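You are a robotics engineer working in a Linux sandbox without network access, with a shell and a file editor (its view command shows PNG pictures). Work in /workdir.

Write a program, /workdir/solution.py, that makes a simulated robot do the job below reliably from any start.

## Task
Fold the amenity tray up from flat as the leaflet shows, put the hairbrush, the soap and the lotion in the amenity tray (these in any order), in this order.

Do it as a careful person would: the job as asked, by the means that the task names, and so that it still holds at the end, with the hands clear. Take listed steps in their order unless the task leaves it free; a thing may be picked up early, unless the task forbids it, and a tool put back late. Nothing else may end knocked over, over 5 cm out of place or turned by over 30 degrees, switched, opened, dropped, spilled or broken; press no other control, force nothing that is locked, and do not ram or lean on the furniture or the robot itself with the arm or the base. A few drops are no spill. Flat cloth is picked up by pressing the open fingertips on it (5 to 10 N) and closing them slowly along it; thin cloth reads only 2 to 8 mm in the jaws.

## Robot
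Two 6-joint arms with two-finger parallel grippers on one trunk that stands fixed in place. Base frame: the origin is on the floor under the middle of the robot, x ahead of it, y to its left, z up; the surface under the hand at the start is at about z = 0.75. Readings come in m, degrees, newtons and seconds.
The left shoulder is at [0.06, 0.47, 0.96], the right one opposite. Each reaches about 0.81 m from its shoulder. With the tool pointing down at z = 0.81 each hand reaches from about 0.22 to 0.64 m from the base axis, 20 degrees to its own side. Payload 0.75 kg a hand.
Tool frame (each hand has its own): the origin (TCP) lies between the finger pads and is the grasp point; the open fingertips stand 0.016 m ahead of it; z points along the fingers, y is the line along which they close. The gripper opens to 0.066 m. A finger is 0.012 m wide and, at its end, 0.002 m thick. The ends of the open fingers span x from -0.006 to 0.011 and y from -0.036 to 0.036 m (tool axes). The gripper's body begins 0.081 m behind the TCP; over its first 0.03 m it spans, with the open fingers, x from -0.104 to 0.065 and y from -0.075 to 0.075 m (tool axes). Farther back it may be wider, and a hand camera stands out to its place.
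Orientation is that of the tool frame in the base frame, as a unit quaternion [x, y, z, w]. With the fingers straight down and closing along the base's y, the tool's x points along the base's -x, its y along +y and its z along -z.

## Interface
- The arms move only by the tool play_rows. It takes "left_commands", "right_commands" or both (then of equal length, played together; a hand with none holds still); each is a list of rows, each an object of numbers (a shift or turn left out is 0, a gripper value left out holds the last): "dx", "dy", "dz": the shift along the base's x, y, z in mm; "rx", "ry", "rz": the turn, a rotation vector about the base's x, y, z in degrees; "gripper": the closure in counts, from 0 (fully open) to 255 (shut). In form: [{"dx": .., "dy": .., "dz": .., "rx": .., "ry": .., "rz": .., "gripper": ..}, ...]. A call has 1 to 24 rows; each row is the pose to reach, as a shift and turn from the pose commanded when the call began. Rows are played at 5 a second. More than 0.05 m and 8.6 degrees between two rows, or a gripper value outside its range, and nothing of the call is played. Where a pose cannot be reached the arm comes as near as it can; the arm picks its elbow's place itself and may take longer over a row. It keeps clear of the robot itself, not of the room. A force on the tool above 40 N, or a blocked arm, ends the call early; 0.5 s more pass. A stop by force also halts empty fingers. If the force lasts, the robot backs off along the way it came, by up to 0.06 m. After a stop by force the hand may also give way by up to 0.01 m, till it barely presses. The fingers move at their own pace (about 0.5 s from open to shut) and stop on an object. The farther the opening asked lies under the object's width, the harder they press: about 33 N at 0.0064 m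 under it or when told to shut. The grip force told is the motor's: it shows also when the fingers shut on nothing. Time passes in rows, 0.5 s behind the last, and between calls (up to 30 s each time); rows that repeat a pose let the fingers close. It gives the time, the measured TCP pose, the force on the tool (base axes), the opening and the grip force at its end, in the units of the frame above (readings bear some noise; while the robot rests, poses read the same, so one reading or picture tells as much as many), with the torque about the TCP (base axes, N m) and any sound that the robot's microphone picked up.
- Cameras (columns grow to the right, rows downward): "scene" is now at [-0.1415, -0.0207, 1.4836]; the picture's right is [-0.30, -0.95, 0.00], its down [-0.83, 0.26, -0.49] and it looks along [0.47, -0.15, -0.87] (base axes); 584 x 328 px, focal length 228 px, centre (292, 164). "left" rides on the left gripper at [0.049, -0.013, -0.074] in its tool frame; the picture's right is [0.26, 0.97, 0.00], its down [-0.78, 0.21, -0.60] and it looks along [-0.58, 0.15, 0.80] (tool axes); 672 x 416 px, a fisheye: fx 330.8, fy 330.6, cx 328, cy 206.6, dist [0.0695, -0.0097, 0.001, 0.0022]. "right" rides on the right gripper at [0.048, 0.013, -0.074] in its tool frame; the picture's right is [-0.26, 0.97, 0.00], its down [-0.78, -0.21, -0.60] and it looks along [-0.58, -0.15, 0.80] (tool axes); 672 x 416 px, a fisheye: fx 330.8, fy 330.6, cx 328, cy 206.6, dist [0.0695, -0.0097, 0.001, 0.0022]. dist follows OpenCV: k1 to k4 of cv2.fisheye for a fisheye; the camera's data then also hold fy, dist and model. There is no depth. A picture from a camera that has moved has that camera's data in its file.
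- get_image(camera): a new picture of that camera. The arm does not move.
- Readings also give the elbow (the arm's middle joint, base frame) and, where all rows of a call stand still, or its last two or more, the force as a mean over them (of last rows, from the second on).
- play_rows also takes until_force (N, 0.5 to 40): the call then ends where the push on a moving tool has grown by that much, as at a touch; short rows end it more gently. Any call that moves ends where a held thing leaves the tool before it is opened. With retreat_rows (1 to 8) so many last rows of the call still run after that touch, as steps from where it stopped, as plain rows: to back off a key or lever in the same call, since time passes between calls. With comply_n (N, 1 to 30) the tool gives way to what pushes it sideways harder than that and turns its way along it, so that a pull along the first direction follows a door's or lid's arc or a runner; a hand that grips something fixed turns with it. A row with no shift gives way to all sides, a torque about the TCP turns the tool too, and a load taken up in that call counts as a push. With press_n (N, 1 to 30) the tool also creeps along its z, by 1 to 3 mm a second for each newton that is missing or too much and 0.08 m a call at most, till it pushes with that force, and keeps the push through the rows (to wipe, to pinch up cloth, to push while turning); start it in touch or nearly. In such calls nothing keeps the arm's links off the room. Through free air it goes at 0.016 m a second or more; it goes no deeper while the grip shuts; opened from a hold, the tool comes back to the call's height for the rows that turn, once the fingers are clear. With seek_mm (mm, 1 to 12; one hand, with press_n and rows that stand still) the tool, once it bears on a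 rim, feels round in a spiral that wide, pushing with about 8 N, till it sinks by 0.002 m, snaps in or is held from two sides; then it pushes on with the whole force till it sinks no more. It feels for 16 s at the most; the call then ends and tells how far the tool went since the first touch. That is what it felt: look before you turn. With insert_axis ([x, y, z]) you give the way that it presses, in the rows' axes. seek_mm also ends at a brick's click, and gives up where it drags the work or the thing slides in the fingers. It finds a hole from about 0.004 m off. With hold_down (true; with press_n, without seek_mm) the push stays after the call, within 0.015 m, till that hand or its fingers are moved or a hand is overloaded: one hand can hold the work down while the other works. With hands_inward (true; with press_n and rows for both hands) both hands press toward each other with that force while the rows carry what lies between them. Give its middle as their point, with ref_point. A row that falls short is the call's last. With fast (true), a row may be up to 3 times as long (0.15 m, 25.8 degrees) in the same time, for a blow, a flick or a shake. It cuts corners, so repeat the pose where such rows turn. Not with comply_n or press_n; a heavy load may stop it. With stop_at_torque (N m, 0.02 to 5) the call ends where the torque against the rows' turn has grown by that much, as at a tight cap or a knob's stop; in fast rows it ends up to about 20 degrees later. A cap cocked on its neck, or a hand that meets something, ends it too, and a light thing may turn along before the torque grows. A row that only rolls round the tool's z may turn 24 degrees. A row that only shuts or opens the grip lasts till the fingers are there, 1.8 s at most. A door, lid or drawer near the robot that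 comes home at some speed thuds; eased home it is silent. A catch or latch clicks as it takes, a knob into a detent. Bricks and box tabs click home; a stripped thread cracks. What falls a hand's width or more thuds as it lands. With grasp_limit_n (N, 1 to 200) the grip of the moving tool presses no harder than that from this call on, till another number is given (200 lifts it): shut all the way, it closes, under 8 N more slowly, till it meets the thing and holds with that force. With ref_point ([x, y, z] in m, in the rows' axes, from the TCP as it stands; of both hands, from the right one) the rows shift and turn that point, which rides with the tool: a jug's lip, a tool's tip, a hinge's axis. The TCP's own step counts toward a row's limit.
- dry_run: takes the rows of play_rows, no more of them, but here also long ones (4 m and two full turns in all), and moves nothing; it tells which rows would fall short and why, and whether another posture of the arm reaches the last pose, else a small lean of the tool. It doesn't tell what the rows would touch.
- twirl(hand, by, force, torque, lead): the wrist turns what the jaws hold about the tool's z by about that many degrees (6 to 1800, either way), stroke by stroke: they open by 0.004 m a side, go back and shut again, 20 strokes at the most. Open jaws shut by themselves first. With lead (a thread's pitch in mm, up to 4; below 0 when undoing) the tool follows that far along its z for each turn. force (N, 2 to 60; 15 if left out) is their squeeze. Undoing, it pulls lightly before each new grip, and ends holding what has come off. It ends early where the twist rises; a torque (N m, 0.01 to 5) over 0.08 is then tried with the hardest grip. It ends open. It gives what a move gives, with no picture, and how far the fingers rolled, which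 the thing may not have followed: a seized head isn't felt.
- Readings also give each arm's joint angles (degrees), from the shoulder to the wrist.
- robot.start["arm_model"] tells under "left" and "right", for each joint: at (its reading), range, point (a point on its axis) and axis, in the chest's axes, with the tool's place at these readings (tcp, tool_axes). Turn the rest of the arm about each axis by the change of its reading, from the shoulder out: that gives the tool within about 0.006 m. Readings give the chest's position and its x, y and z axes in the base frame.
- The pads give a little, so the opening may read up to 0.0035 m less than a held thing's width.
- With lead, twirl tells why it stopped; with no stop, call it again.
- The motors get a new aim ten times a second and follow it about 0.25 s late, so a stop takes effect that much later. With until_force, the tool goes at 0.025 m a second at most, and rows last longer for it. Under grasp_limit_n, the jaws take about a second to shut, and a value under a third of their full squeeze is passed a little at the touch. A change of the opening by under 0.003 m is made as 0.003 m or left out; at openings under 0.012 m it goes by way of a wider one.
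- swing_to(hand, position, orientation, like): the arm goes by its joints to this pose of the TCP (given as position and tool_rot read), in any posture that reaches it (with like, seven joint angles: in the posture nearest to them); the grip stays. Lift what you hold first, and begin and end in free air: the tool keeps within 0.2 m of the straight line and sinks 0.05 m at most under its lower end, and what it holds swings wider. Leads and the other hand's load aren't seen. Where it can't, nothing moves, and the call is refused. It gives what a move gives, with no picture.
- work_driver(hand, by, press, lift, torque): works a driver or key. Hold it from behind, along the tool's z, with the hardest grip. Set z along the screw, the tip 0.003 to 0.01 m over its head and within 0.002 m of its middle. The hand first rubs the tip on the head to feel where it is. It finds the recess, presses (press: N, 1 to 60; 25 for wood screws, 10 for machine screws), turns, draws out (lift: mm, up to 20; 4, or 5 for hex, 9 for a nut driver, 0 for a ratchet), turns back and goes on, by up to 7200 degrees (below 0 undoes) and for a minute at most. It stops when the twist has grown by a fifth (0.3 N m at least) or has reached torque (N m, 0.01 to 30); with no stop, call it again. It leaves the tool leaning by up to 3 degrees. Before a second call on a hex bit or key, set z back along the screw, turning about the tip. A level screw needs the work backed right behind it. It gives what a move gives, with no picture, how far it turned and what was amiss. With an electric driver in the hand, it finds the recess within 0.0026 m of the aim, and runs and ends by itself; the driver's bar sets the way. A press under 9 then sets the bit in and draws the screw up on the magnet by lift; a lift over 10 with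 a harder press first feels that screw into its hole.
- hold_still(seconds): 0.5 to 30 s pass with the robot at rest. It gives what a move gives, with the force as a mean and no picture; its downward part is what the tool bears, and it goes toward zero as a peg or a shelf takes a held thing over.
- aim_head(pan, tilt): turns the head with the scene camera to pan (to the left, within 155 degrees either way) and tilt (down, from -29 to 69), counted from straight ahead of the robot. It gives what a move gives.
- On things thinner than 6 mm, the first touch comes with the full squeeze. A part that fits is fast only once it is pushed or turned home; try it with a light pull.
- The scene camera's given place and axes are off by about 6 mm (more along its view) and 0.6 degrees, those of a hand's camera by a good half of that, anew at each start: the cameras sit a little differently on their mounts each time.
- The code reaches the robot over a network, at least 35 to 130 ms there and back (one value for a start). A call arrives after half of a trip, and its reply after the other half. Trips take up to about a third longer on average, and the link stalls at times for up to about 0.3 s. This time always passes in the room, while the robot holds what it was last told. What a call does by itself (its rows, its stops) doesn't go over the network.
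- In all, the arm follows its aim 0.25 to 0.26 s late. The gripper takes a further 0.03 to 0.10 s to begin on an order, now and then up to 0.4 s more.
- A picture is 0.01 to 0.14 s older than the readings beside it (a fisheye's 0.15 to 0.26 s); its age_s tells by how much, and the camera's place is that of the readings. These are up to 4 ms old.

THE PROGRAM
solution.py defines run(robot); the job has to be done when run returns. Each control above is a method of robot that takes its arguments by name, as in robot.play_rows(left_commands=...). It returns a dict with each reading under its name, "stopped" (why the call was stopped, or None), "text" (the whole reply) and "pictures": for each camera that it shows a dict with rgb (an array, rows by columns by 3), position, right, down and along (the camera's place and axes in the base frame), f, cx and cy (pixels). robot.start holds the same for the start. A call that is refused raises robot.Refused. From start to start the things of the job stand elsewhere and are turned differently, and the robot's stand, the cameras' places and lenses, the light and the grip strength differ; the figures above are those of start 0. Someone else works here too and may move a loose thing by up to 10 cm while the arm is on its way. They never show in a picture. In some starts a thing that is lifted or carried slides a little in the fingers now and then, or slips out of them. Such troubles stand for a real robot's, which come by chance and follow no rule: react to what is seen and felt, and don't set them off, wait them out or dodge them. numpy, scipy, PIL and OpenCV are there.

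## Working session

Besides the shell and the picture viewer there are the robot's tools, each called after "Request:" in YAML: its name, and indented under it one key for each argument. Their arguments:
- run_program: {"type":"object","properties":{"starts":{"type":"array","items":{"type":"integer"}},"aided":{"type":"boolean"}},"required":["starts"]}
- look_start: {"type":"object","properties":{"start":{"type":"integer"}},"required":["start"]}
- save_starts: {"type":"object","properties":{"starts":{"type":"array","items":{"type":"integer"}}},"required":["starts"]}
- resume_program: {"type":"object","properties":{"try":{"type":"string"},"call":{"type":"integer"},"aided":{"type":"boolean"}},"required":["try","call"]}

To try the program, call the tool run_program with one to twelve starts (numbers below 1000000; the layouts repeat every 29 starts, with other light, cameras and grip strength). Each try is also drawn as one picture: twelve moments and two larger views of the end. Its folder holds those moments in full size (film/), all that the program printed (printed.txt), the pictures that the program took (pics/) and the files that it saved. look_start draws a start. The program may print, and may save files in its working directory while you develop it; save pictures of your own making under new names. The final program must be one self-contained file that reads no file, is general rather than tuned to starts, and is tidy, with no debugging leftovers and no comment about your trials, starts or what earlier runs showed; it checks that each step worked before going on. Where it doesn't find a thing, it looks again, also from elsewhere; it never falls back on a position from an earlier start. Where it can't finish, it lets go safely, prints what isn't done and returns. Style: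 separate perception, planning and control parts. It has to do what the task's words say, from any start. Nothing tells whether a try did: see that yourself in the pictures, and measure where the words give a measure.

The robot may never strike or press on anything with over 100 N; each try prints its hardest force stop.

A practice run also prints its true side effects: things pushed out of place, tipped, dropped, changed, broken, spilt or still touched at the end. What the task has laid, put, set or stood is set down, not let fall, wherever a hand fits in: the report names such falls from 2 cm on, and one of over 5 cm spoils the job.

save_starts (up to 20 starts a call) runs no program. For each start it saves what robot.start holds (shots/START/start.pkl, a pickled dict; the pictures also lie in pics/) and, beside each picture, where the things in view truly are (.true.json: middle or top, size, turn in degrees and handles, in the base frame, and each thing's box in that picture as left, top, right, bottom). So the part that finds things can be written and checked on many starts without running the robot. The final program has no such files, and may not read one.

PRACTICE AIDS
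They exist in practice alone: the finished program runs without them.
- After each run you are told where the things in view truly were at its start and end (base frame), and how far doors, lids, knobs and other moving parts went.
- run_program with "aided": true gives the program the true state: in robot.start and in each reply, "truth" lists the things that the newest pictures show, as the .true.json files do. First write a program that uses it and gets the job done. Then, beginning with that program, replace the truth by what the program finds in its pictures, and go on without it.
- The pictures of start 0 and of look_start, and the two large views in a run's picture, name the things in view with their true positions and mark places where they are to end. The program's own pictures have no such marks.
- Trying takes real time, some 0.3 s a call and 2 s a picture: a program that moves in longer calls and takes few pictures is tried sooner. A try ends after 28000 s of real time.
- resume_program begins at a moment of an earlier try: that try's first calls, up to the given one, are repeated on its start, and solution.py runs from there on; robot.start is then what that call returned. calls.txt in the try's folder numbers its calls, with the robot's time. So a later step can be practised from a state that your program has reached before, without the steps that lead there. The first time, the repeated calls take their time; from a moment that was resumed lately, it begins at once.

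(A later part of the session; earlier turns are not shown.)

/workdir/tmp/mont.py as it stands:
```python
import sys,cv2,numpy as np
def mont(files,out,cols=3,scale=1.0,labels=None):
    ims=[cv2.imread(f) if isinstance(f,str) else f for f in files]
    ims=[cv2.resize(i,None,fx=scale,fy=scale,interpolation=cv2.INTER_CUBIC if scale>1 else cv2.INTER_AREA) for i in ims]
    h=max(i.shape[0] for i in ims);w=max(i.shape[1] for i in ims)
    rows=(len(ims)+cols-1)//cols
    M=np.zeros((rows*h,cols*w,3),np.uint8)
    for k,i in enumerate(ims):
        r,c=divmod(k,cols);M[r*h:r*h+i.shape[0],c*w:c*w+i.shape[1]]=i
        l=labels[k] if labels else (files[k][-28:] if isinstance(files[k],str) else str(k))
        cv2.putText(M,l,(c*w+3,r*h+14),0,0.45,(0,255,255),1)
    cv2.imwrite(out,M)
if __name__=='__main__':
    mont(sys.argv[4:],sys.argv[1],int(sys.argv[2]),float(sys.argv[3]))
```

View /workdir/tmp/m.png

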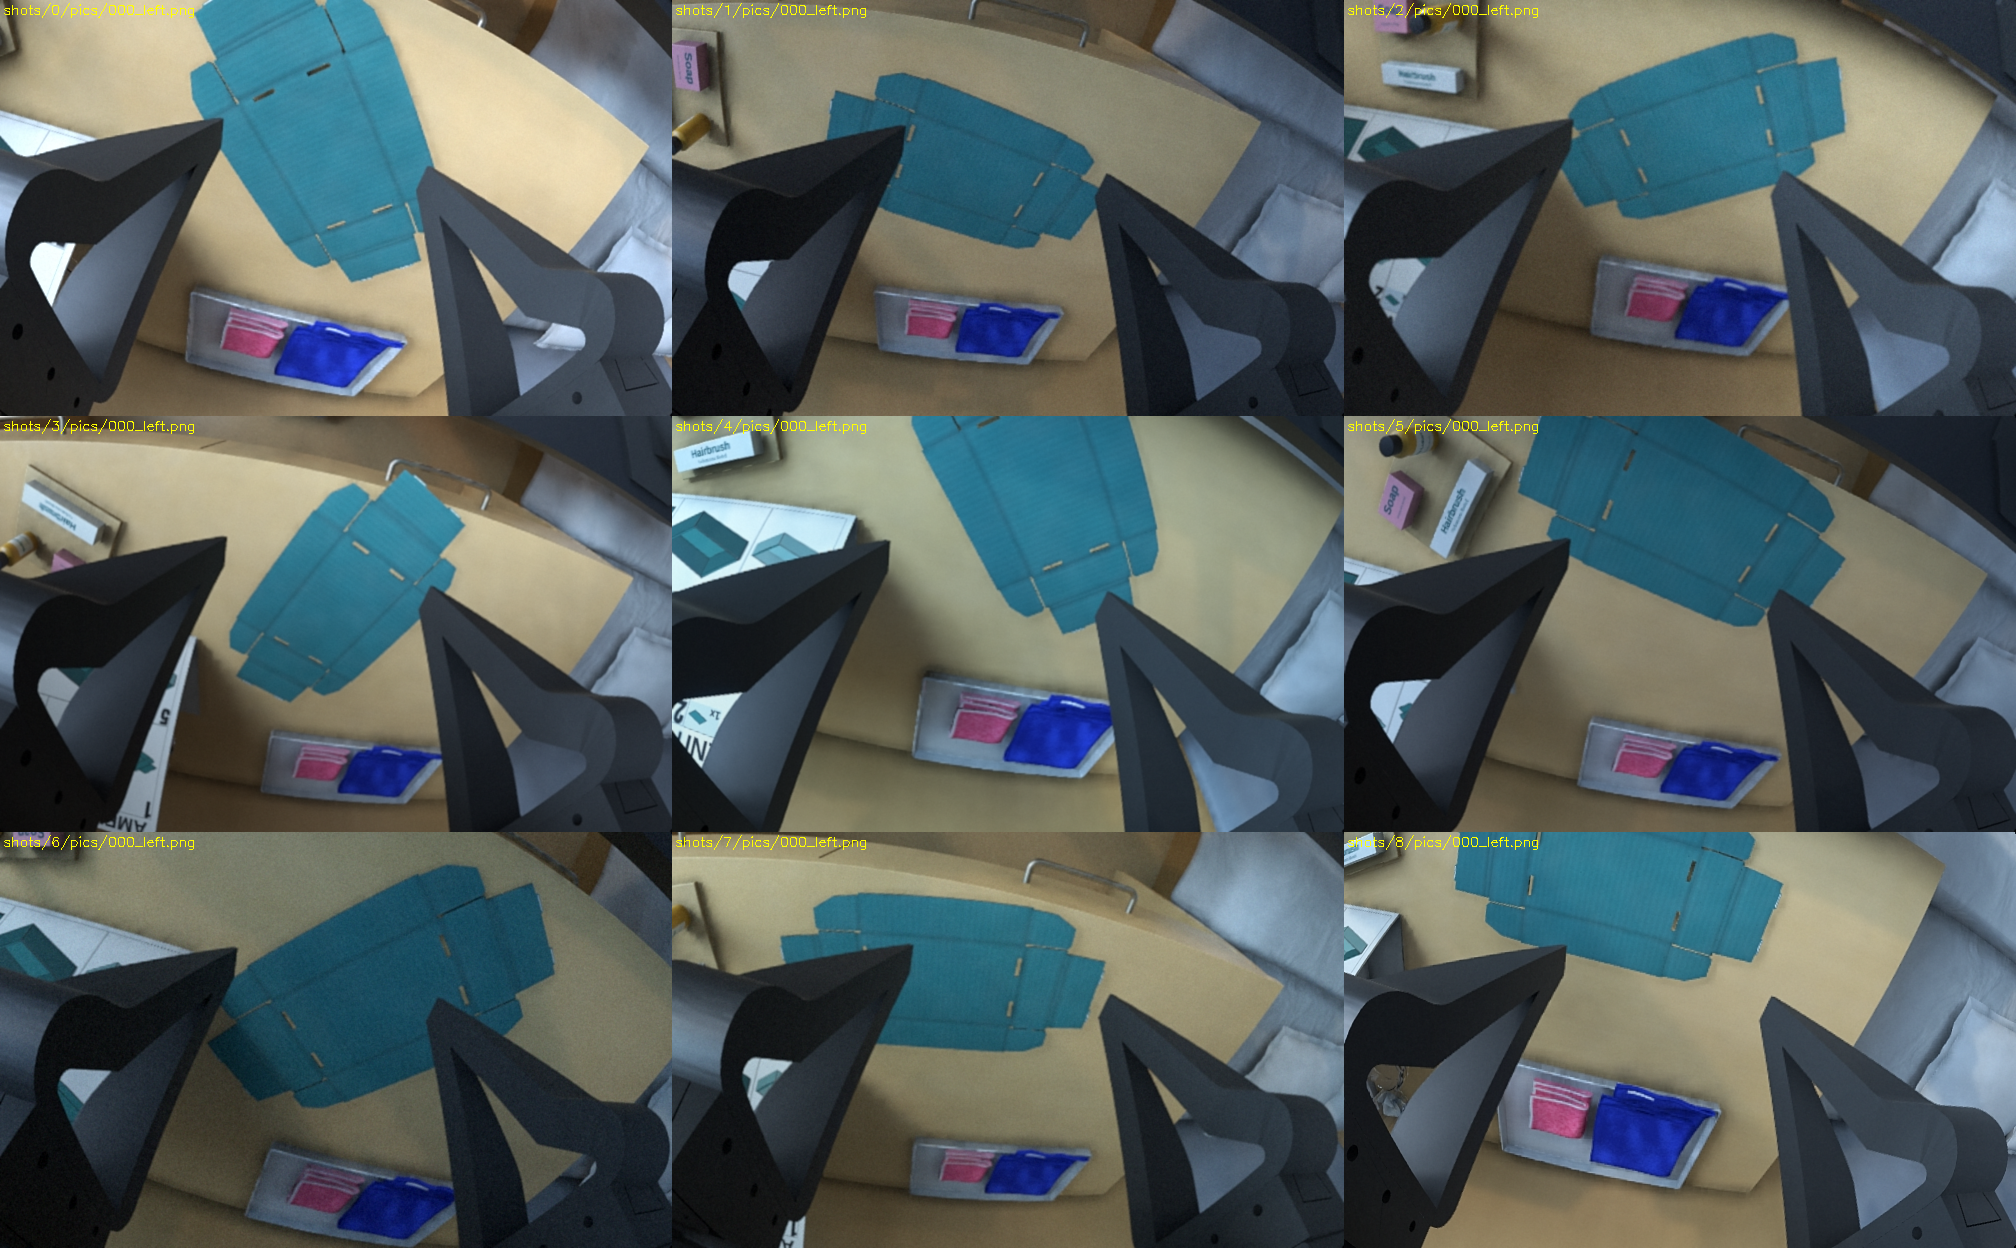

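View /workdir/tmp/m2.png

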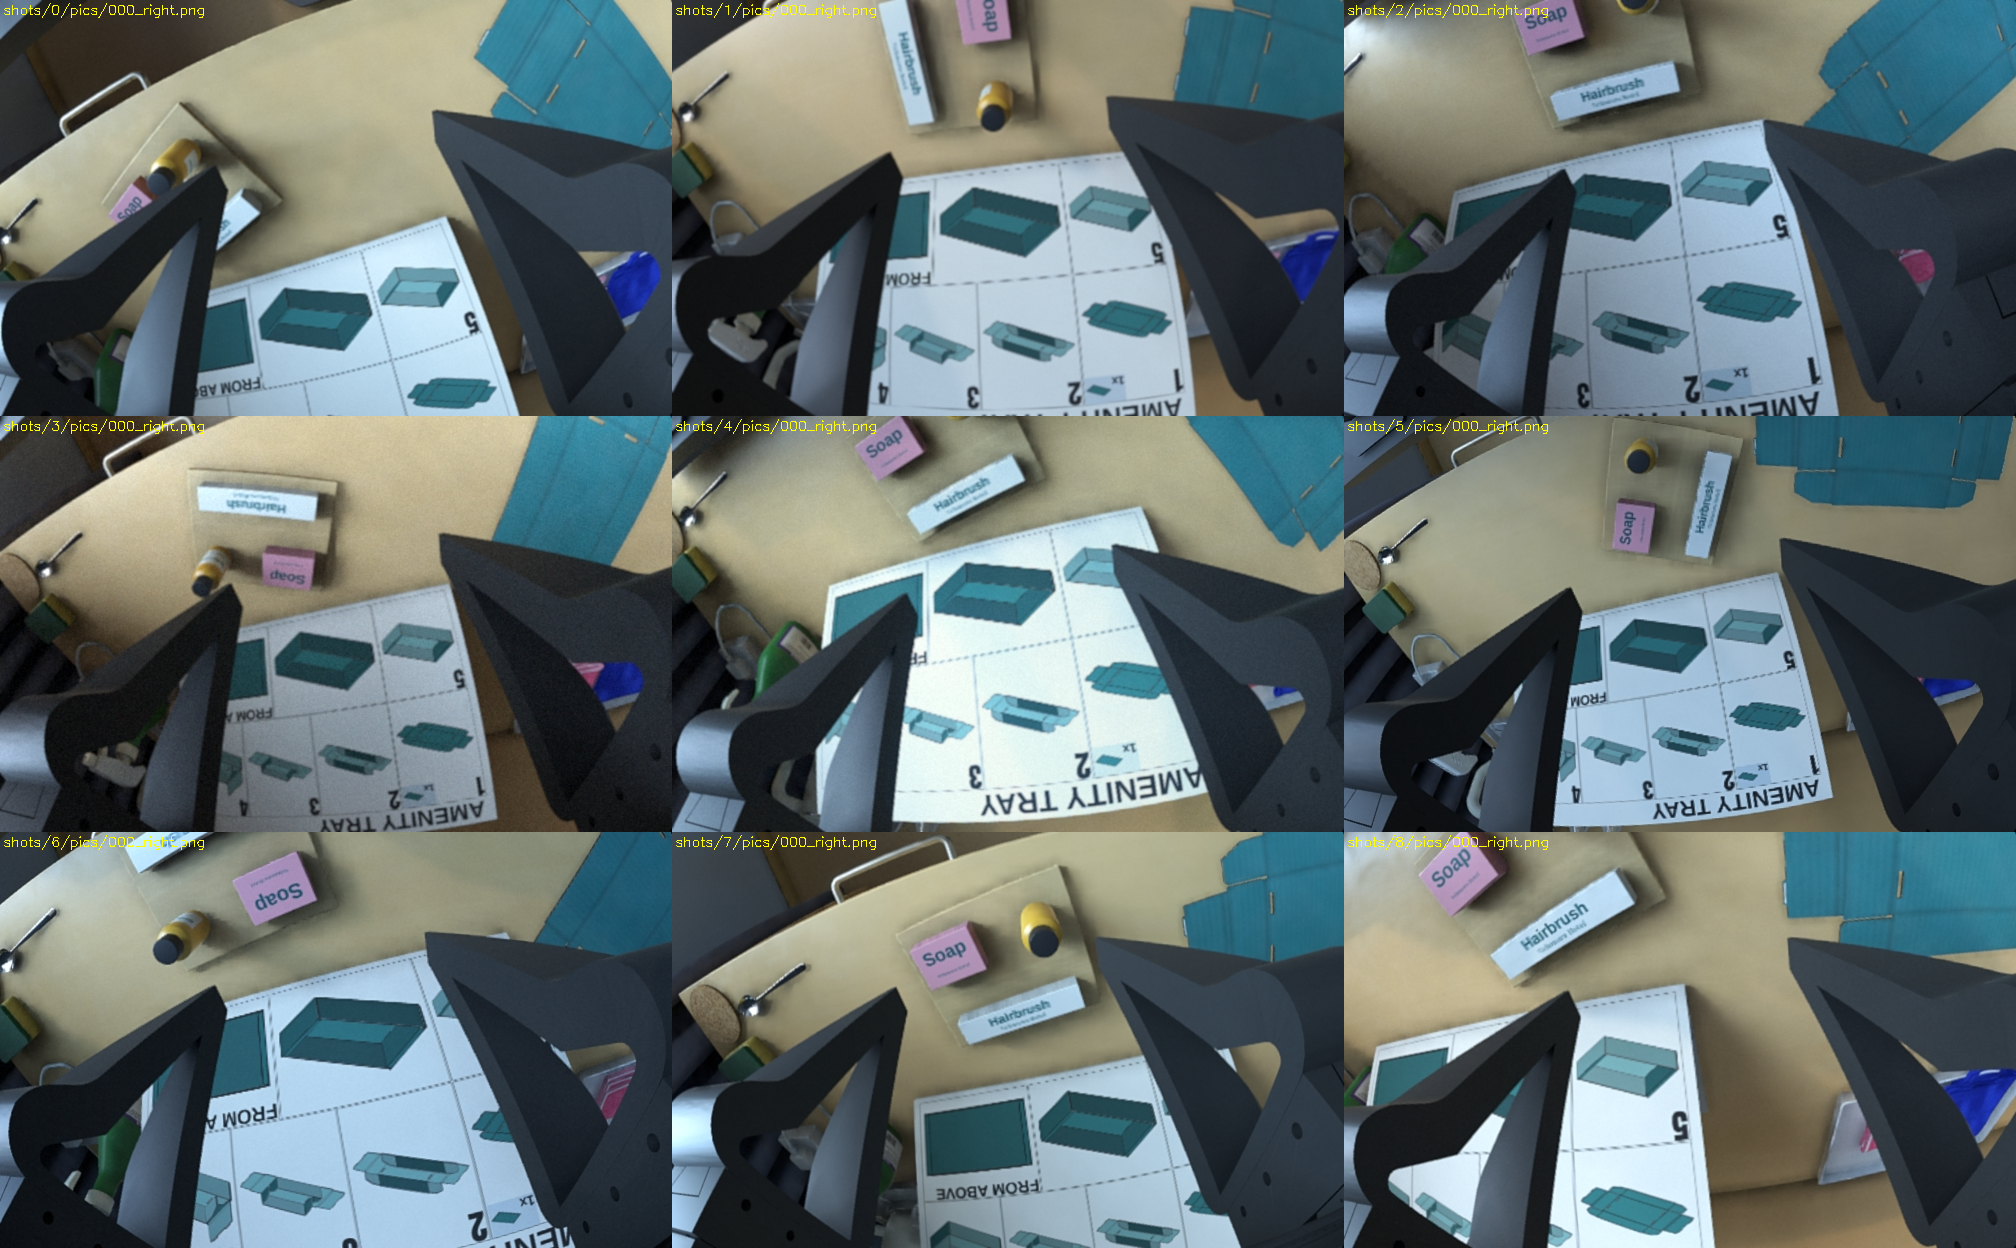

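```bash
cd /workdir; python3 - <<'E'
import json,glob,pickle,numpy as np,cv2
from collections import defaultdict
A=defaultdict(list)
for s in range(29):
    T={}
    for c in ['scene','left','right']:
        for t in json.load(open(f'shots/{s}/pics/000_{c}.true.json'))['things']: T[t['name']]=t
    c=np.array(T['amenity tray']['centre']);y=np.radians(T['amenity tray']['yaw'])
    R=np.array([[np.cos(y),np.sin(y),0],[-np.sin(y),np.cos(y),0],[0,0,1]])
    for n,t in T.items():
        if n.startswith('amenity tray '):
            for k in ['centre','pivot','top']:
                if k in t: A[n,k].append(R@(np.array(t[k])-c)*1000)
            if 'handles' in t: A[n,'handle'].append(R@(np.array(t['handles'][0])-c)*1000)
            if 'axis' in t: A[n,'axis'].append(R@np.array(t['axis'])); A[n,'now'].append([t['now']]+t['shut_open'])
np.set_printoptions(precision=1,suppress=True)
for k in sorted(A): print(k,np.mean(A[k],0),np.std(A[k],0),len(A[k]))
im=cv2.imread('shots/4/pics/000_right.png')[::-1,::-1]
a=cv2.resize(im[0:340,130:530],None,fx=2.5,fy=2.5,interpolation=cv2.INTER_CUBIC)
im=cv2.imread('shots/6/pics/000_right.png')[::-1,::-1]
b=cv2.resize(im[0:340,130:530],None,fx=2.5,fy=2.5,interpolation=cv2.INTER_CUBIC)
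cv2.imwrite('tmp/m.png',np.hstack([a,b]))
E
```

```text
('amenity tray back wall', 'axis') [ 1. -0.  0.] [0. 0. 0.] 25
('amenity tray back wall', 'centre') [-0.  83.2  0. ] [0.5 0.4 0. ] 25
('amenity tray back wall', 'now') [ 0. 90.  0.] [0. 0. 0.] 25
('amenity tray back wall', 'pivot') [ 0. 59.  0.] [0.5 0.5 0. ] 25
('amenity tray front wall', 'axis') [-1.  0.  0.] [0. 0. 0.] 26
('amenity tray front wall', 'centre') [ -0.1 -83.2   0. ] [0.6 0.4 0. ] 26
('amenity tray front wall', 'now') [ 0. 90.  0.] [0. 0. 0.] 26
('amenity tray front wall', 'pivot') [ -0.2 -59.    0. ] [0.6 0.3 0. ] 26
('amenity tray inside', 'top') [-0.1  3.9  2. ] [0.4 0.3 0. ] 29
('amenity tray left back ear', 'axis') [0. 1. 0.] [0. 0. 0.] 20
('amenity tray left back ear', 'centre') [-120.5   81.7    0. ] [0.6 0.7 0. ] 20
('amenity tray left back ear', 'handle') [-141.8   77.9    0. ] [0.6 0.8 0. ] 20
('amenity tray left back ear', 'now') [ 0. 90.  0.] [0. 0. 0.] 20
('amenity tray left back ear', 'pivot') [-94.9  83.7   0. ] [0.6 0.7 0. ] 20
('amenity tray left front ear', 'axis') [0. 1. 0.] [0. 0. 0.] 24
('amenity tray left front ear', 'centre') [-120.9  -81.6    0. ] [0.7 0.7 0. ] 24
('amenity tray left front ear', 'handle') [-142.   -77.6    0. ] [0.6 1.  0. ] 24
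('amenity tray left front ear', 'now') [ 0. 90.  0.] [0. 0. 0.] 24
('amenity tray left front ear', 'pivot') [-95.  -83.6   0. ] [0.7 0.7 0. ] 24
('amenity tray left inner wall', 'axis') [0. 1. 0.] [0. 0. 0.] 17
('amenity tray left inner wall', 'centre') [-176.9    0.3    0. ] [0.4 1.  0. ] 17
('amenity tray left inner wall', 'handle') [-192.4    0.3    0. ] [0.5 1.1 0. ] 17
('amenity tray left inner wall', 'now') [ 0. 90.  0.] [0. 0. 0.] 17
('amenity tray left inner wall', 'pivot') [-153.3    0.2    0. ] [0.4 0.8 0. ] 17
('amenity tray left outer wall', 'axis') [0. 1. 0.] [0. 0. 0.] 29
('amenity tray left outer wall', 'centre') [-122.6    0.1    0. ] [0.4 0.7 0. ] 29
('amenity tray left outer wall', 'now') [ 0. 90.  0.] [0. 0. 0.] 29
('amenity tray left outer wall', 'pivot') [-98.4   0.1   0. ] [0.3 0.7 0. ] 29
('amenity tray left wall top', 'axis') [0. 1. 0.] [0. 0. 0.] 25
('amenity tray left wall top', 'centre') [-149.9    0.1    0. ] [0.5 0.8 0. ] 25
('amenity tray left wall top', 'now') [ 0. 90.  0.] [0. 0. 0.] 25
('amenity tray left wall top', 'pivot') [-146.3    0.2    0. ] [0.5 0.9 0. ] 25
('amenity tray right back ear', 'axis') [-0. -1.  0.] [0. 0. 0.] 23
('amenity tray right back ear', 'centre') [120.6  81.7   0. ] [0.7 0.8 0. ] 23
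('amenity tray right back ear', 'handle') [141.9  77.8   0. ] [0.4 0.9 0. ] 23
('amenity tray right back ear', 'now') [ 0. 90.  0.] [0. 0. 0.] 23
('amenity tray right back ear', 'pivot') [94.8 83.7  0. ] [0.6 0.6 0. ] 23
('amenity tray right front ear', 'axis') [-0. -1.  0.] [0. 0. 0.] 19
('amenity tray right front ear', 'centre') [120.5 -81.7   0. ] [0.7 0.7 0. ] 19
('amenity tray right front ear', 'handle') [141.8 -77.7   0. ] [0.6 0.8 0. ] 19
('amenity tray right front ear', 'now') [ 0. 90.  0.] [0. 0. 0.] 19
('amenity tray right front ear', 'pivot') [ 94.7 -83.7   0. ] [0.6 0.6 0. ] 19
('amenity tray right inner wall', 'axis') [-0. -1.  0.] [0. 0. 0.] 14
('amenity tray right inner wall', 'centre') [176.6   0.    0. ] [0.6 0.9 0. ] 14
('amenity tray right inner wall', 'handle') [192.3  -0.1   0. ] [0.3 1.  0. ] 14
('amenity tray right inner wall', 'now') [ 0. 90.  0.] [0. 0. 0.] 14
('amenity tray right inner wall', 'pivot') [153.   -0.1   0. ] [0.4 0.9 0. ] 14
('amenity tray right outer wall', 'axis') [-0. -1.  0.] [0. 0. 0.] 29
('amenity tray right outer wall', 'centre') [122.5  -0.1   0. ] [0.5 0.9 0. ] 29
('amenity tray right outer wall', 'now') [ 0. 90.  0.] [0. 0. 0.] 29
('amenity tray right outer wall', 'pivot') [98.3 -0.   0. ] [0.4 0.8 0. ] 29
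('amenity tray right wall top', 'axis') [-0. -1.  0.] [0. 0. 0.] 25
('amenity tray right wall top', 'centre') [149.8  -0.    0. ] [0.4 0.9 0. ] 25
('amenity tray right wall top', 'now') [ 0. 90.  0.] [0. 0. 0.] 25
('amenity tray right wall top', 'pivot') [146.2   0.    0. ] [0.4 0.8 0. ] 25
```

View /workdir/tmp/m.png

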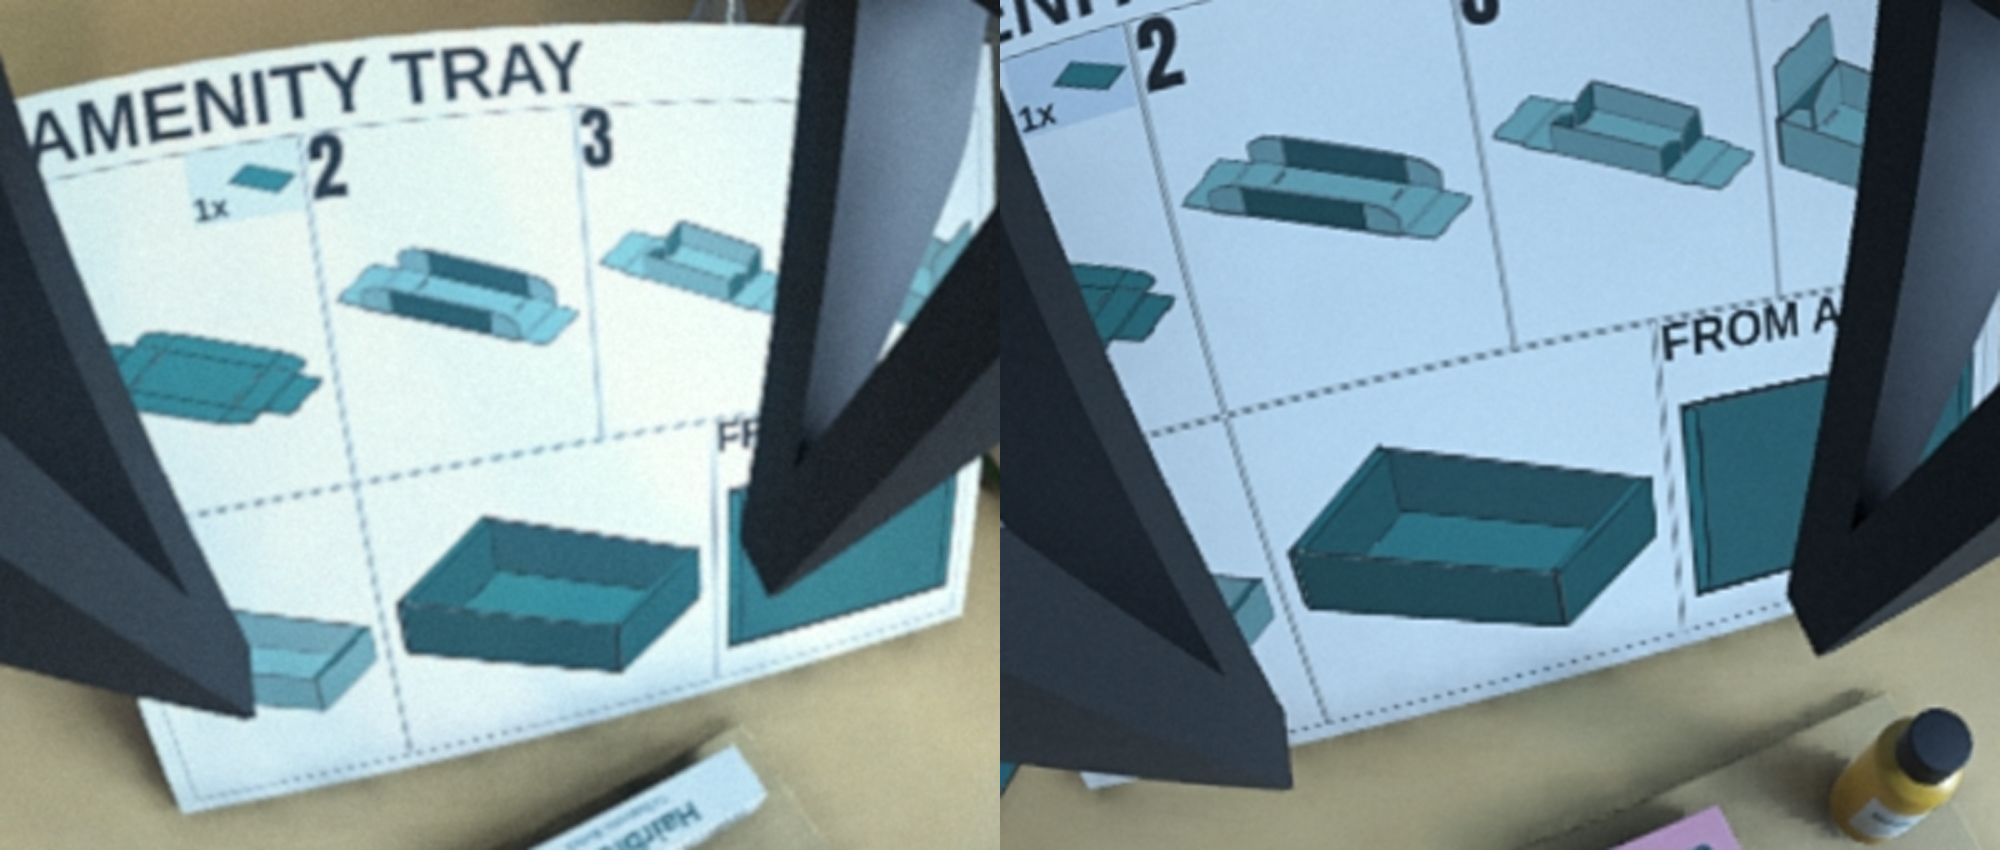

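```bash
cd /workdir; mkdir -p dev
cat > solution.py <<'E'
import numpy as np, time
from scipy.spatial.transform import Rotation as Rot
def run(robot):
    t=time.time()
    r=robot.play_rows(left_commands=[{'dz':-10},{'dz':-20}])
    print(time.time()-t); print(r['text']); print(r.keys(), r['pictures'].keys() if 'pictures' in r else None)
    print(r.get('truth'))
    t=time.time()
    r=robot.dry_run(left_commands=[{'dx':400}]); print(r)
    r=robot.aim_head(pan=0,tilt=55); print(time.time()-t, r.keys(), r['pictures'].keys())
    def q(z,x):
        z=np.array(z,float);z/=np.linalg.norm(z);x=np.array(x,float);x-=z*(x@z);x/=np.linalg.norm(x)
        return Rot.from_matrix(np.c_[x,np.cross(z,x),z]).as_quat().tolist()
    r=robot.swing_to(hand='right',position=[0.3,-0.12,0.88],orientation=q([0,0,-1],[-1,0,0])); print(r['text'])
    r=robot.swing_to(hand='left',position=[0.32,0.05,0.90],orientation=q([0,-0.8,-0.6],[0,0.6,-0.8])); print(r['text'])
    t=time.time()
    r=robot.get_image(camera='left'); print(time.time()-t, r.keys(), r['text'])
    robot.get_image(camera='scene')
    for k in range(4):
        r=robot.play_rows(right_commands=[{'rz':7.5*(i+1)} for i in range(6)])
        robot.get_image(camera='left')
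    r=robot.play_rows(right_commands=[{'rz':-7.5*(i+1),'gripper':255} for i in range(12)]); print(r['text'])
    robot.get_image(camera='left');robot.get_image(camera='right');robot.get_image(camera='scene')
E
```

```text
(no output)
```

Request:
run_program:
  starts: [22]
  aided: true

```text
start 22: the program ran to its end; ended at 19 s after 19 calls; force stops 0; side effects: none; picture: runs/003_start22/film.png
truly, at the start (base frame, m): amenity tray middle [0.337, 0.013, 0.751], turned 85.0 degrees; hairbrush middle [0.303, -0.313, 0.768], turned -116.0 degrees; amenity tray inside top [0.333, 0.013, 0.753], turned 85.0 degrees; soap middle [0.395, -0.314, 0.769], turned -116.0 degrees; lotion middle [0.355, -0.394, 0.795], turned -116.0 degrees; amenity tray front wall middle [0.42, 0.006, 0.751], turned to -0.0 degrees (shut 90.0, open 0.0); amenity tray back wall middle [0.255, 0.02, 0.751], turned to -0.0 degrees (shut 90.0, open 0.0); amenity tray right outer wall middle [0.347, 0.135, 0.751], turned to 0.0 degrees (shut 90.0, open 0.0); amenity tray left outer wall middle [0.328, -0.109, 0.751], turned to 0.0 degrees (shut 90.0, open 0.0); amenity tray right front ear middle [0.429, 0.127, 0.751], turned to 0.0 degrees (shut 90.0, open 0.0); amenity tray right wall top middle [0.349, 0.162, 0.751], turned to -0.0 degrees (shut 90.0, open 0.0); amenity tray left front ear middle [0.409, -0.114, 0.751], turned to -0.0 degrees (shut 90.0, open 0.0); amenity tray right back ear middle [0.266, 0.14, 0.751], turned to -0.0 degrees (shut 90.0, open 0.0); amenity tray left wall top middle [0.325, -0.136, 0.751], turned to -0.0 degrees (shut 90.0, open 0.0); amenity tray left back ear middle [0.246, -0.101, 0.751], turned to 0.0 degrees (shut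 90.0, open 0.0); toiletries board middle [0.346, -0.334, 0.754], turned -116.0 degrees
truly, at the end (base frame, m): amenity tray middle [0.337, 0.013, 0.751], turned 85.0 degrees; hairbrush middle [0.303, -0.313, 0.768], turned -116.0 degrees; amenity tray inside top [0.333, 0.013, 0.753], turned 85.0 degrees; soap middle [0.395, -0.314, 0.769], turned -116.0 degrees; lotion middle [0.355, -0.394, 0.795], turned -116.0 degrees; amenity tray left wall top middle [0.325, -0.136, 0.751], turned to -0.0 degrees (shut 90.0, open 0.0); amenity tray left outer wall middle [0.328, -0.109, 0.751], turned to 0.0 degrees (shut 90.0, open 0.0); amenity tray left inner wall middle [0.323, -0.163, 0.751], turned to -0.0 degrees (shut 90.0, open 0.0); amenity tray left back ear middle [0.246, -0.101, 0.751], turned to 0.0 degrees (shut 90.0, open 0.0); amenity tray back wall middle [0.255, 0.02, 0.751], turned to -0.0 degrees (shut 90.0, open 0.0); amenity tray left front ear middle [0.409, -0.114, 0.751], turned to -0.0 degrees (shut 90.0, open 0.0); amenity tray right outer wall middle [0.347, 0.135, 0.751], turned to 0.0 degrees (shut 90.0, open 0.0); amenity tray right back ear middle [0.266, 0.14, 0.751], turned to -0.0 degrees (shut 90.0, open 0.0); amenity tray front wall middle [0.42, 0.006, 0.751], turned to -0.0 degrees (shut 90.0, open 0.0); amenity tray right front ear middle [0.429, 0.127, 0.751], turned to 0.0 degrees (shut 90.0, open 0.0); amenity tray right inner wall middle [0.352, 0.189, 0.751], turned to -0.0 degrees (shut 90.0, open 0.0)
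truly, parts that move: amenity tray front wall turns from 90 (shut) to 0 (open) degrees: -0 at the start, -0 to -0 on the way, -0 at the end; amenity tray back wall turns from 90 (shut) to 0 (open) degrees: -0 at the start, -0 to -0 on the way, -0 at the end; amenity tray right outer wall turns from 90 (shut) to 0 (open) degrees: 0 at the start, 0 to 0 on the way, 0 at the end; amenity tray left outer wall turns from 90 (shut) to 0 (open) degrees: 0 at the start, 0 to 0 on the way, 0 at the end; amenity tray right front ear turns from 90 (shut) to 0 (open) degrees: 0 at the start, 0 to 0 on the way, 0 at the end; amenity tray right wall top turns from 90 (shut) to 0 (open) degrees: -0 at the start, -0 to -0 on the way, -0 at the end; amenity tray left front ear turns from 90 (shut) to 0 (open) degrees: -0 at the start, -0 to -0 on the way, -0 at the end; amenity tray right back ear turns from 90 (shut) to 0 (open) degrees: -0 at the start, -0 to -0 on the way, -0 at the end
'right_elbow', 'chest position', 'chest axes', 'head pan, tilt', 'truth', 'pictures']) dict_keys([])
clock: 4.0
left_position: [0.3515, 0.0178, 0.934]
left_tool_rot: [0.003, 1.0, 0.01, -0.005]
left_wrist_force: [0.1, -0.8, -0.1]
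left_moment: [0.0, -0.04, 0.01]
left_gripper_width: 0.0661
left_grasp_force: 0.0
left_joint angles: [57.2, 41.3, 0.0, 51.1, -0.1, 89.0, 56.8]
left_elbow: [0.1911, 0.266, 1.1461]
right_position: [0.2964, -0.1262, 0.873]
right_tool_rot: [-0.004, 1.0, -0.009, -0.006]
right_wrist_force: [-2.4, -2.5, 0.3]
right_moment: [-0.02, 0.05, 0.02]
right_gripper_width: 0.0661
right_grasp_force: 0.0
right_joint angles: [55.5, 20.5, 0.0, 99.0, 0.0, 61.8, 55.0]
right_elbow: [0.151, -0.338, 1.2201]
chest position: [0.0001, 0.0, 0.9599]
chest axes: [[1.0, 0.0, 0.0], [0.0, 1.0, 0.0], [0.0, 0.0, 1.0]]
head pan, tilt: [0.0, 55.0]
clock: 7.6
left_position: [0.3178, 0.0502, 0.8864]
left_tool_rot: [0.635, 0.637, -0.313, 0.306]
left_wrist_force: [3.1, -2.7, -2.3]
left_moment: [0.05, -0.04, 0.0]
left_gripper_width: 0.0661
left_grasp_force: 0.1
left_joint angles: [45.3, 19.8, 0.0, 115.3, -94.6, -34.1, 64.2]
left_elbow: [0.171, 0.3578, 1.2221]
right_position: [0.2968, -0.1256, 0.873]
right_tool_rot: [-0.003, 1.0, -0.008, -0.006]
right_wrist_force: [-1.3, -1.7, 0.7]
right_moment: [-0.01, 0.03, 0.05]
right_gripper_width: 0.0661
right_grasp_force: 0.1
right_joint angles: [55.5, 20.5, 0.0, 98.9, 0.0, 61.8, 55.1]
right_elbow: [0.1509, -0.3372, 1.2199]
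chest position: [0.0001, 0.0, 0.9599]
chest axes: [[1.0, 0.0, 0.0], [0.0, 1.0, 0.0], [0.0, 0.0, 1.0]]
head pan, tilt: [0.0, 55.0]
0.9183344841003418 dict_keys(['stopped', 'text', 'taken', 'truth', 'pictures']) taken
clock: 18.3
left_position: [0.3174, 0.0514, 0.8867]
left_tool_rot: [0.635, 0.637, -0.314, 0.305]
left_wrist_force: [1.8, -1.8, -1.0]
left_moment: [0.01, -0.03, -0.01]
left_gripper_width: 0.0661
left_grasp_force: 0.1
left_joint angles: [45.3, 19.6, 0.0, 115.6, -94.6, -34.2, 64.3]
left_elbow: [0.1699, 0.3591, 1.223]
right_position: [0.2985, -0.1228, 0.8723]
right_tool_rot: [0.708, -0.706, 0.002, 0.008]
right_wrist_force: [0.3, 0.6, 0.0]
right_moment: [-0.01, 0.07, -0.01]
right_gripper_width: 0.0
right_grasp_force: 16.5
right_joint angles: [55.5, 21.0, 0.0, 98.3, -0.1, 61.8, -34.7]
right_elbow: [0.152, -0.3359, 1.219]
right joints allow a turn about the tool's z of: [210.0, -140.0]
chest position: [0.0001, 0.0, 0.9599]
chest axes: [[1.0, 0.0, 0.0], [0.0, 1.0, 0.0], [0.0, 0.0, 1.0]]
head pan, tilt: [0.0, 55.0]
```

```bash
cd /workdir; ls runs/003_start22 runs/003_start22/*/; head -c 2500 runs/003_start22/printed.txt; cat runs/003_start22/calls.txt | cut -c1-150; python3 tmp/mont.py tmp/m.png 3 1 runs/003_start22/pics/0{0[1-9],1}*.png
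```

```text
runs/003_start22:
calls.txt
film
film.png
pics
printed.txt
solution.py

runs/003_start22/film/:
00_0s.png
01_8s.png
02_8s.png
03_8s.png
04_8s.png
05_13s.png
06_13s.png
07_18s.png
08_18s.png
09_19s.png
10_19s.png
11_19s.png

runs/003_start22/pics/:
000_left.json
000_left.png
000_right.json
000_right.png
000_scene.json
000_scene.png
007_left.json
007_left.png
008_scene.json
008_scene.png
010_left.json
010_left.png
012_left.json
012_left.png
015_left.json
015_left.png
017_left.json
017_left.png
019_left.json
019_left.png
021_right.json
021_right.png
022_scene.json
022_scene.png
0.7480311393737793
clock: 1.0
left_position: [0.3518, 0.0178, 0.9345]
left_tool_rot: [0.003, 1.0, 0.011, -0.005]
left_wrist_force: [2.2, -3.5, 0.6]
left_moment: [0.03, 0.07, -0.01]
left_gripper_width: 0.0661
left_grasp_force: 0.1
left_joint angles: [57.2, 41.3, 0.0, 51.0, -0.1, 89.0, 56.8]
left_elbow: [0.1911, 0.266, 1.1461]
right_position: [0.3897, -0.3752, 1.0059]
right_tool_rot: [0.0, 1.0, -0.001, -0.007]
right_wrist_force: [1.5, 0.4, 1.9]
right_moment: [-0.03, 0.07, 0.06]
right_gripper_width: 0.0661
right_grasp_force: 0.1
right_joint angles: [16.0, -1.6, 0.0, 102.4, 0.1, 80.1, 16.0]
right_elbow: [0.1089, -0.4561, 1.262]
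left joints allow a turn about the tool's z of: [230.0, -110.0]
chest position: [0.0001, 0.0, 0.9599]
chest axes: [[1.0, 0.0, 0.0], [0.0, 1.0, 0.0], [0.0, 0.0, 1.0]]
head pan, tilt: [-31.3, 52.8]
dict_keys(['stopped', 'text', 'clock', 'left_position', 'left_tool_rot', 'left_wrist_force', 'left_moment', 'left_gripper_width', 'left_grasp_force', 'left_joint angles', 'left_elbow', 'right_position', 'right_tool_rot', 'right_wrist_force', 'right_moment', 'right_gripper_width', 'right_grasp_force', 'right_joint angles', 'right_elbow', "left joints allow a turn about the tool's z of", 'chest position', 'chest axes', 'head pan, tilt', 'truth', 'pictures']) dict_keys([])
[{'name': 'amenity tray', 'centre': [0.337, 0.013, 0.751], 'size': [0.196, 0.118, 0.003], 'yaw': 85.0, 'tilt': 0, 'foot_top_z': [0.75, 0.753]}, {'name': 'hairbrush', 'centre': [0.303, -0.313, 0.768], 'size': [0.13, 0.028, 0.02], 'yaw': -116.0, 'tilt': 0, 'foot_top_z': [0.758, 0.778]}, {'name': 'amenity tray inside', 'top': [0.333, 0.013, 0.753], 'size': [0.152, 0.091], 'yaw': 85.0}, {'name': 'soap', 'centre': [0.395, -0.314, 0.769], 'size': [0.06, 0.045, 0.022], 'yaw': -116.0, 'tilt': 0, 'foot_top_z': [0.758, 0.78]}, {'name': 'lotion', 'centre': [0.355, -0.394, 0.795], 'size': [0.032, 0.032, 0.075], 'yaw': -116.0, 'tilt': 0, 'foot_top_z': [0.758, 0.833]}, {'name': 'amenity tray front wall', 'centre': [0.42, 0.006, 0.751], 'moves': 'turns', 'axis': [-0.08, -1.0, 0.0], 'pivot': [0.396, 0.008, 0.751], 'now': -0.0, 'shut_open': [90.0, 0.0]}, {'name': 'amenity tray back wall', 'centre': [0.255, 0.02, 0.751], 'moves': 'turns', 'axis': [0.08, 1.0, 0.0], 'pivot': [0.279, 0.018, 0.751], 'now': -0.0, 'shut_open': [90.0, 0.0]}, {'name': 'amenity tray right outer wall', 'centre': [0.347, 0.135, 0.751], 'moves': 'turns', 'axis':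 [1.0, -0.08, 0.0], 'pivot': [0.345, 0.111, 0.751], 'now': 0.0, 1 1.0 s play_rows
2 1.1 s dry_run
3 2.5 s aim_head
4 4.0 s swing_to
5 7.6 s swing_to
6 7.7 s get_image
7 7.8 s get_image
8 9.6 s play_rows
9 9.7 s get_image
10 11.4 s play_rows
11 11.5 s get_image
12 13.3 s play_rows
13 13.4 s get_image
14 15.2 s play_rows
15 15.3 s get_image
16 18.3 s play_rows
17 18.4 s get_image
18 18.5 s get_image
19 18.6 s get_image
```

View /workdir/tmp/m.png

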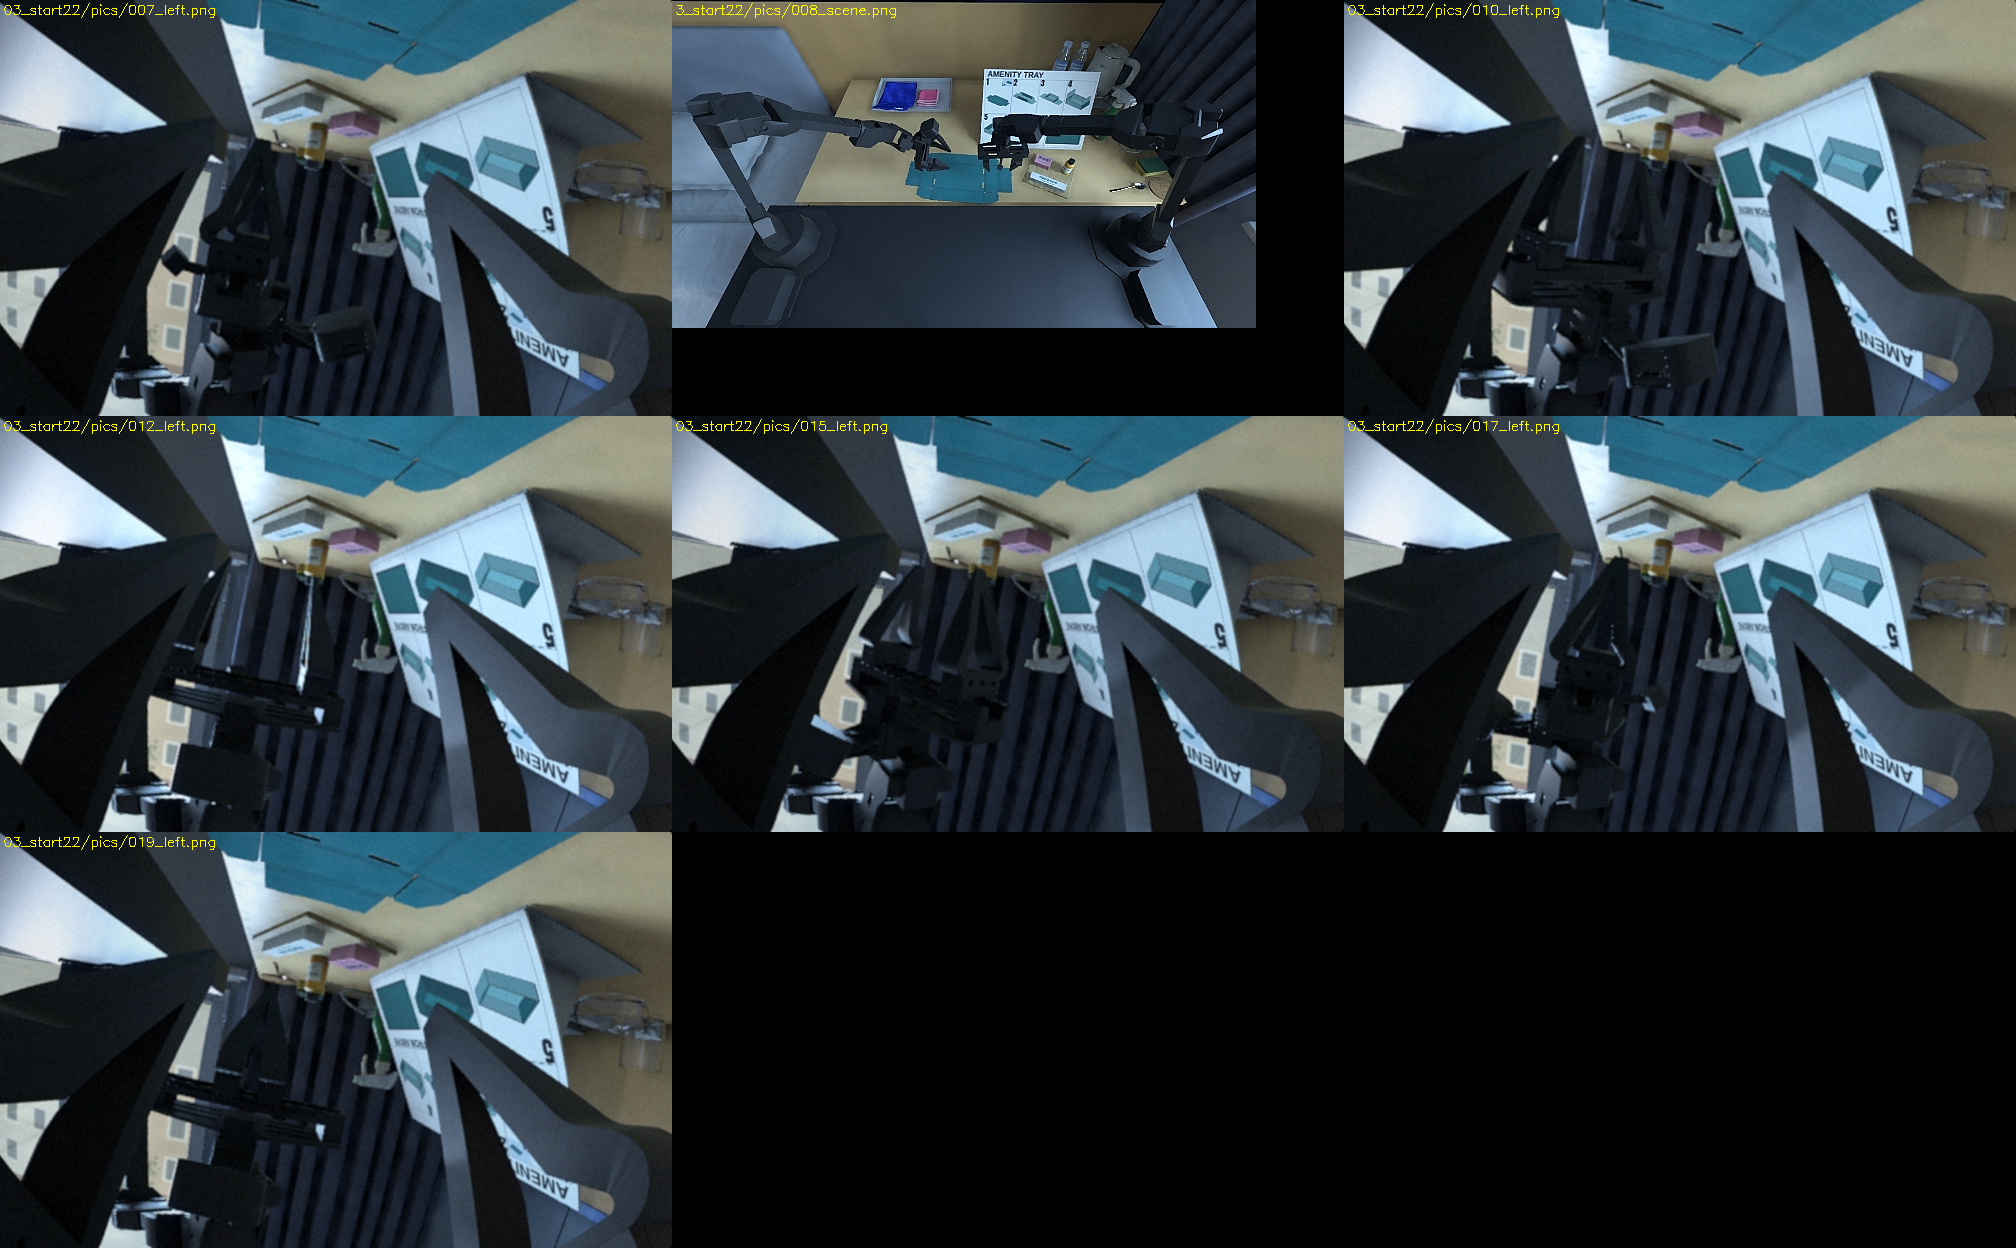

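View /workdir/runs/003_start22/film.png

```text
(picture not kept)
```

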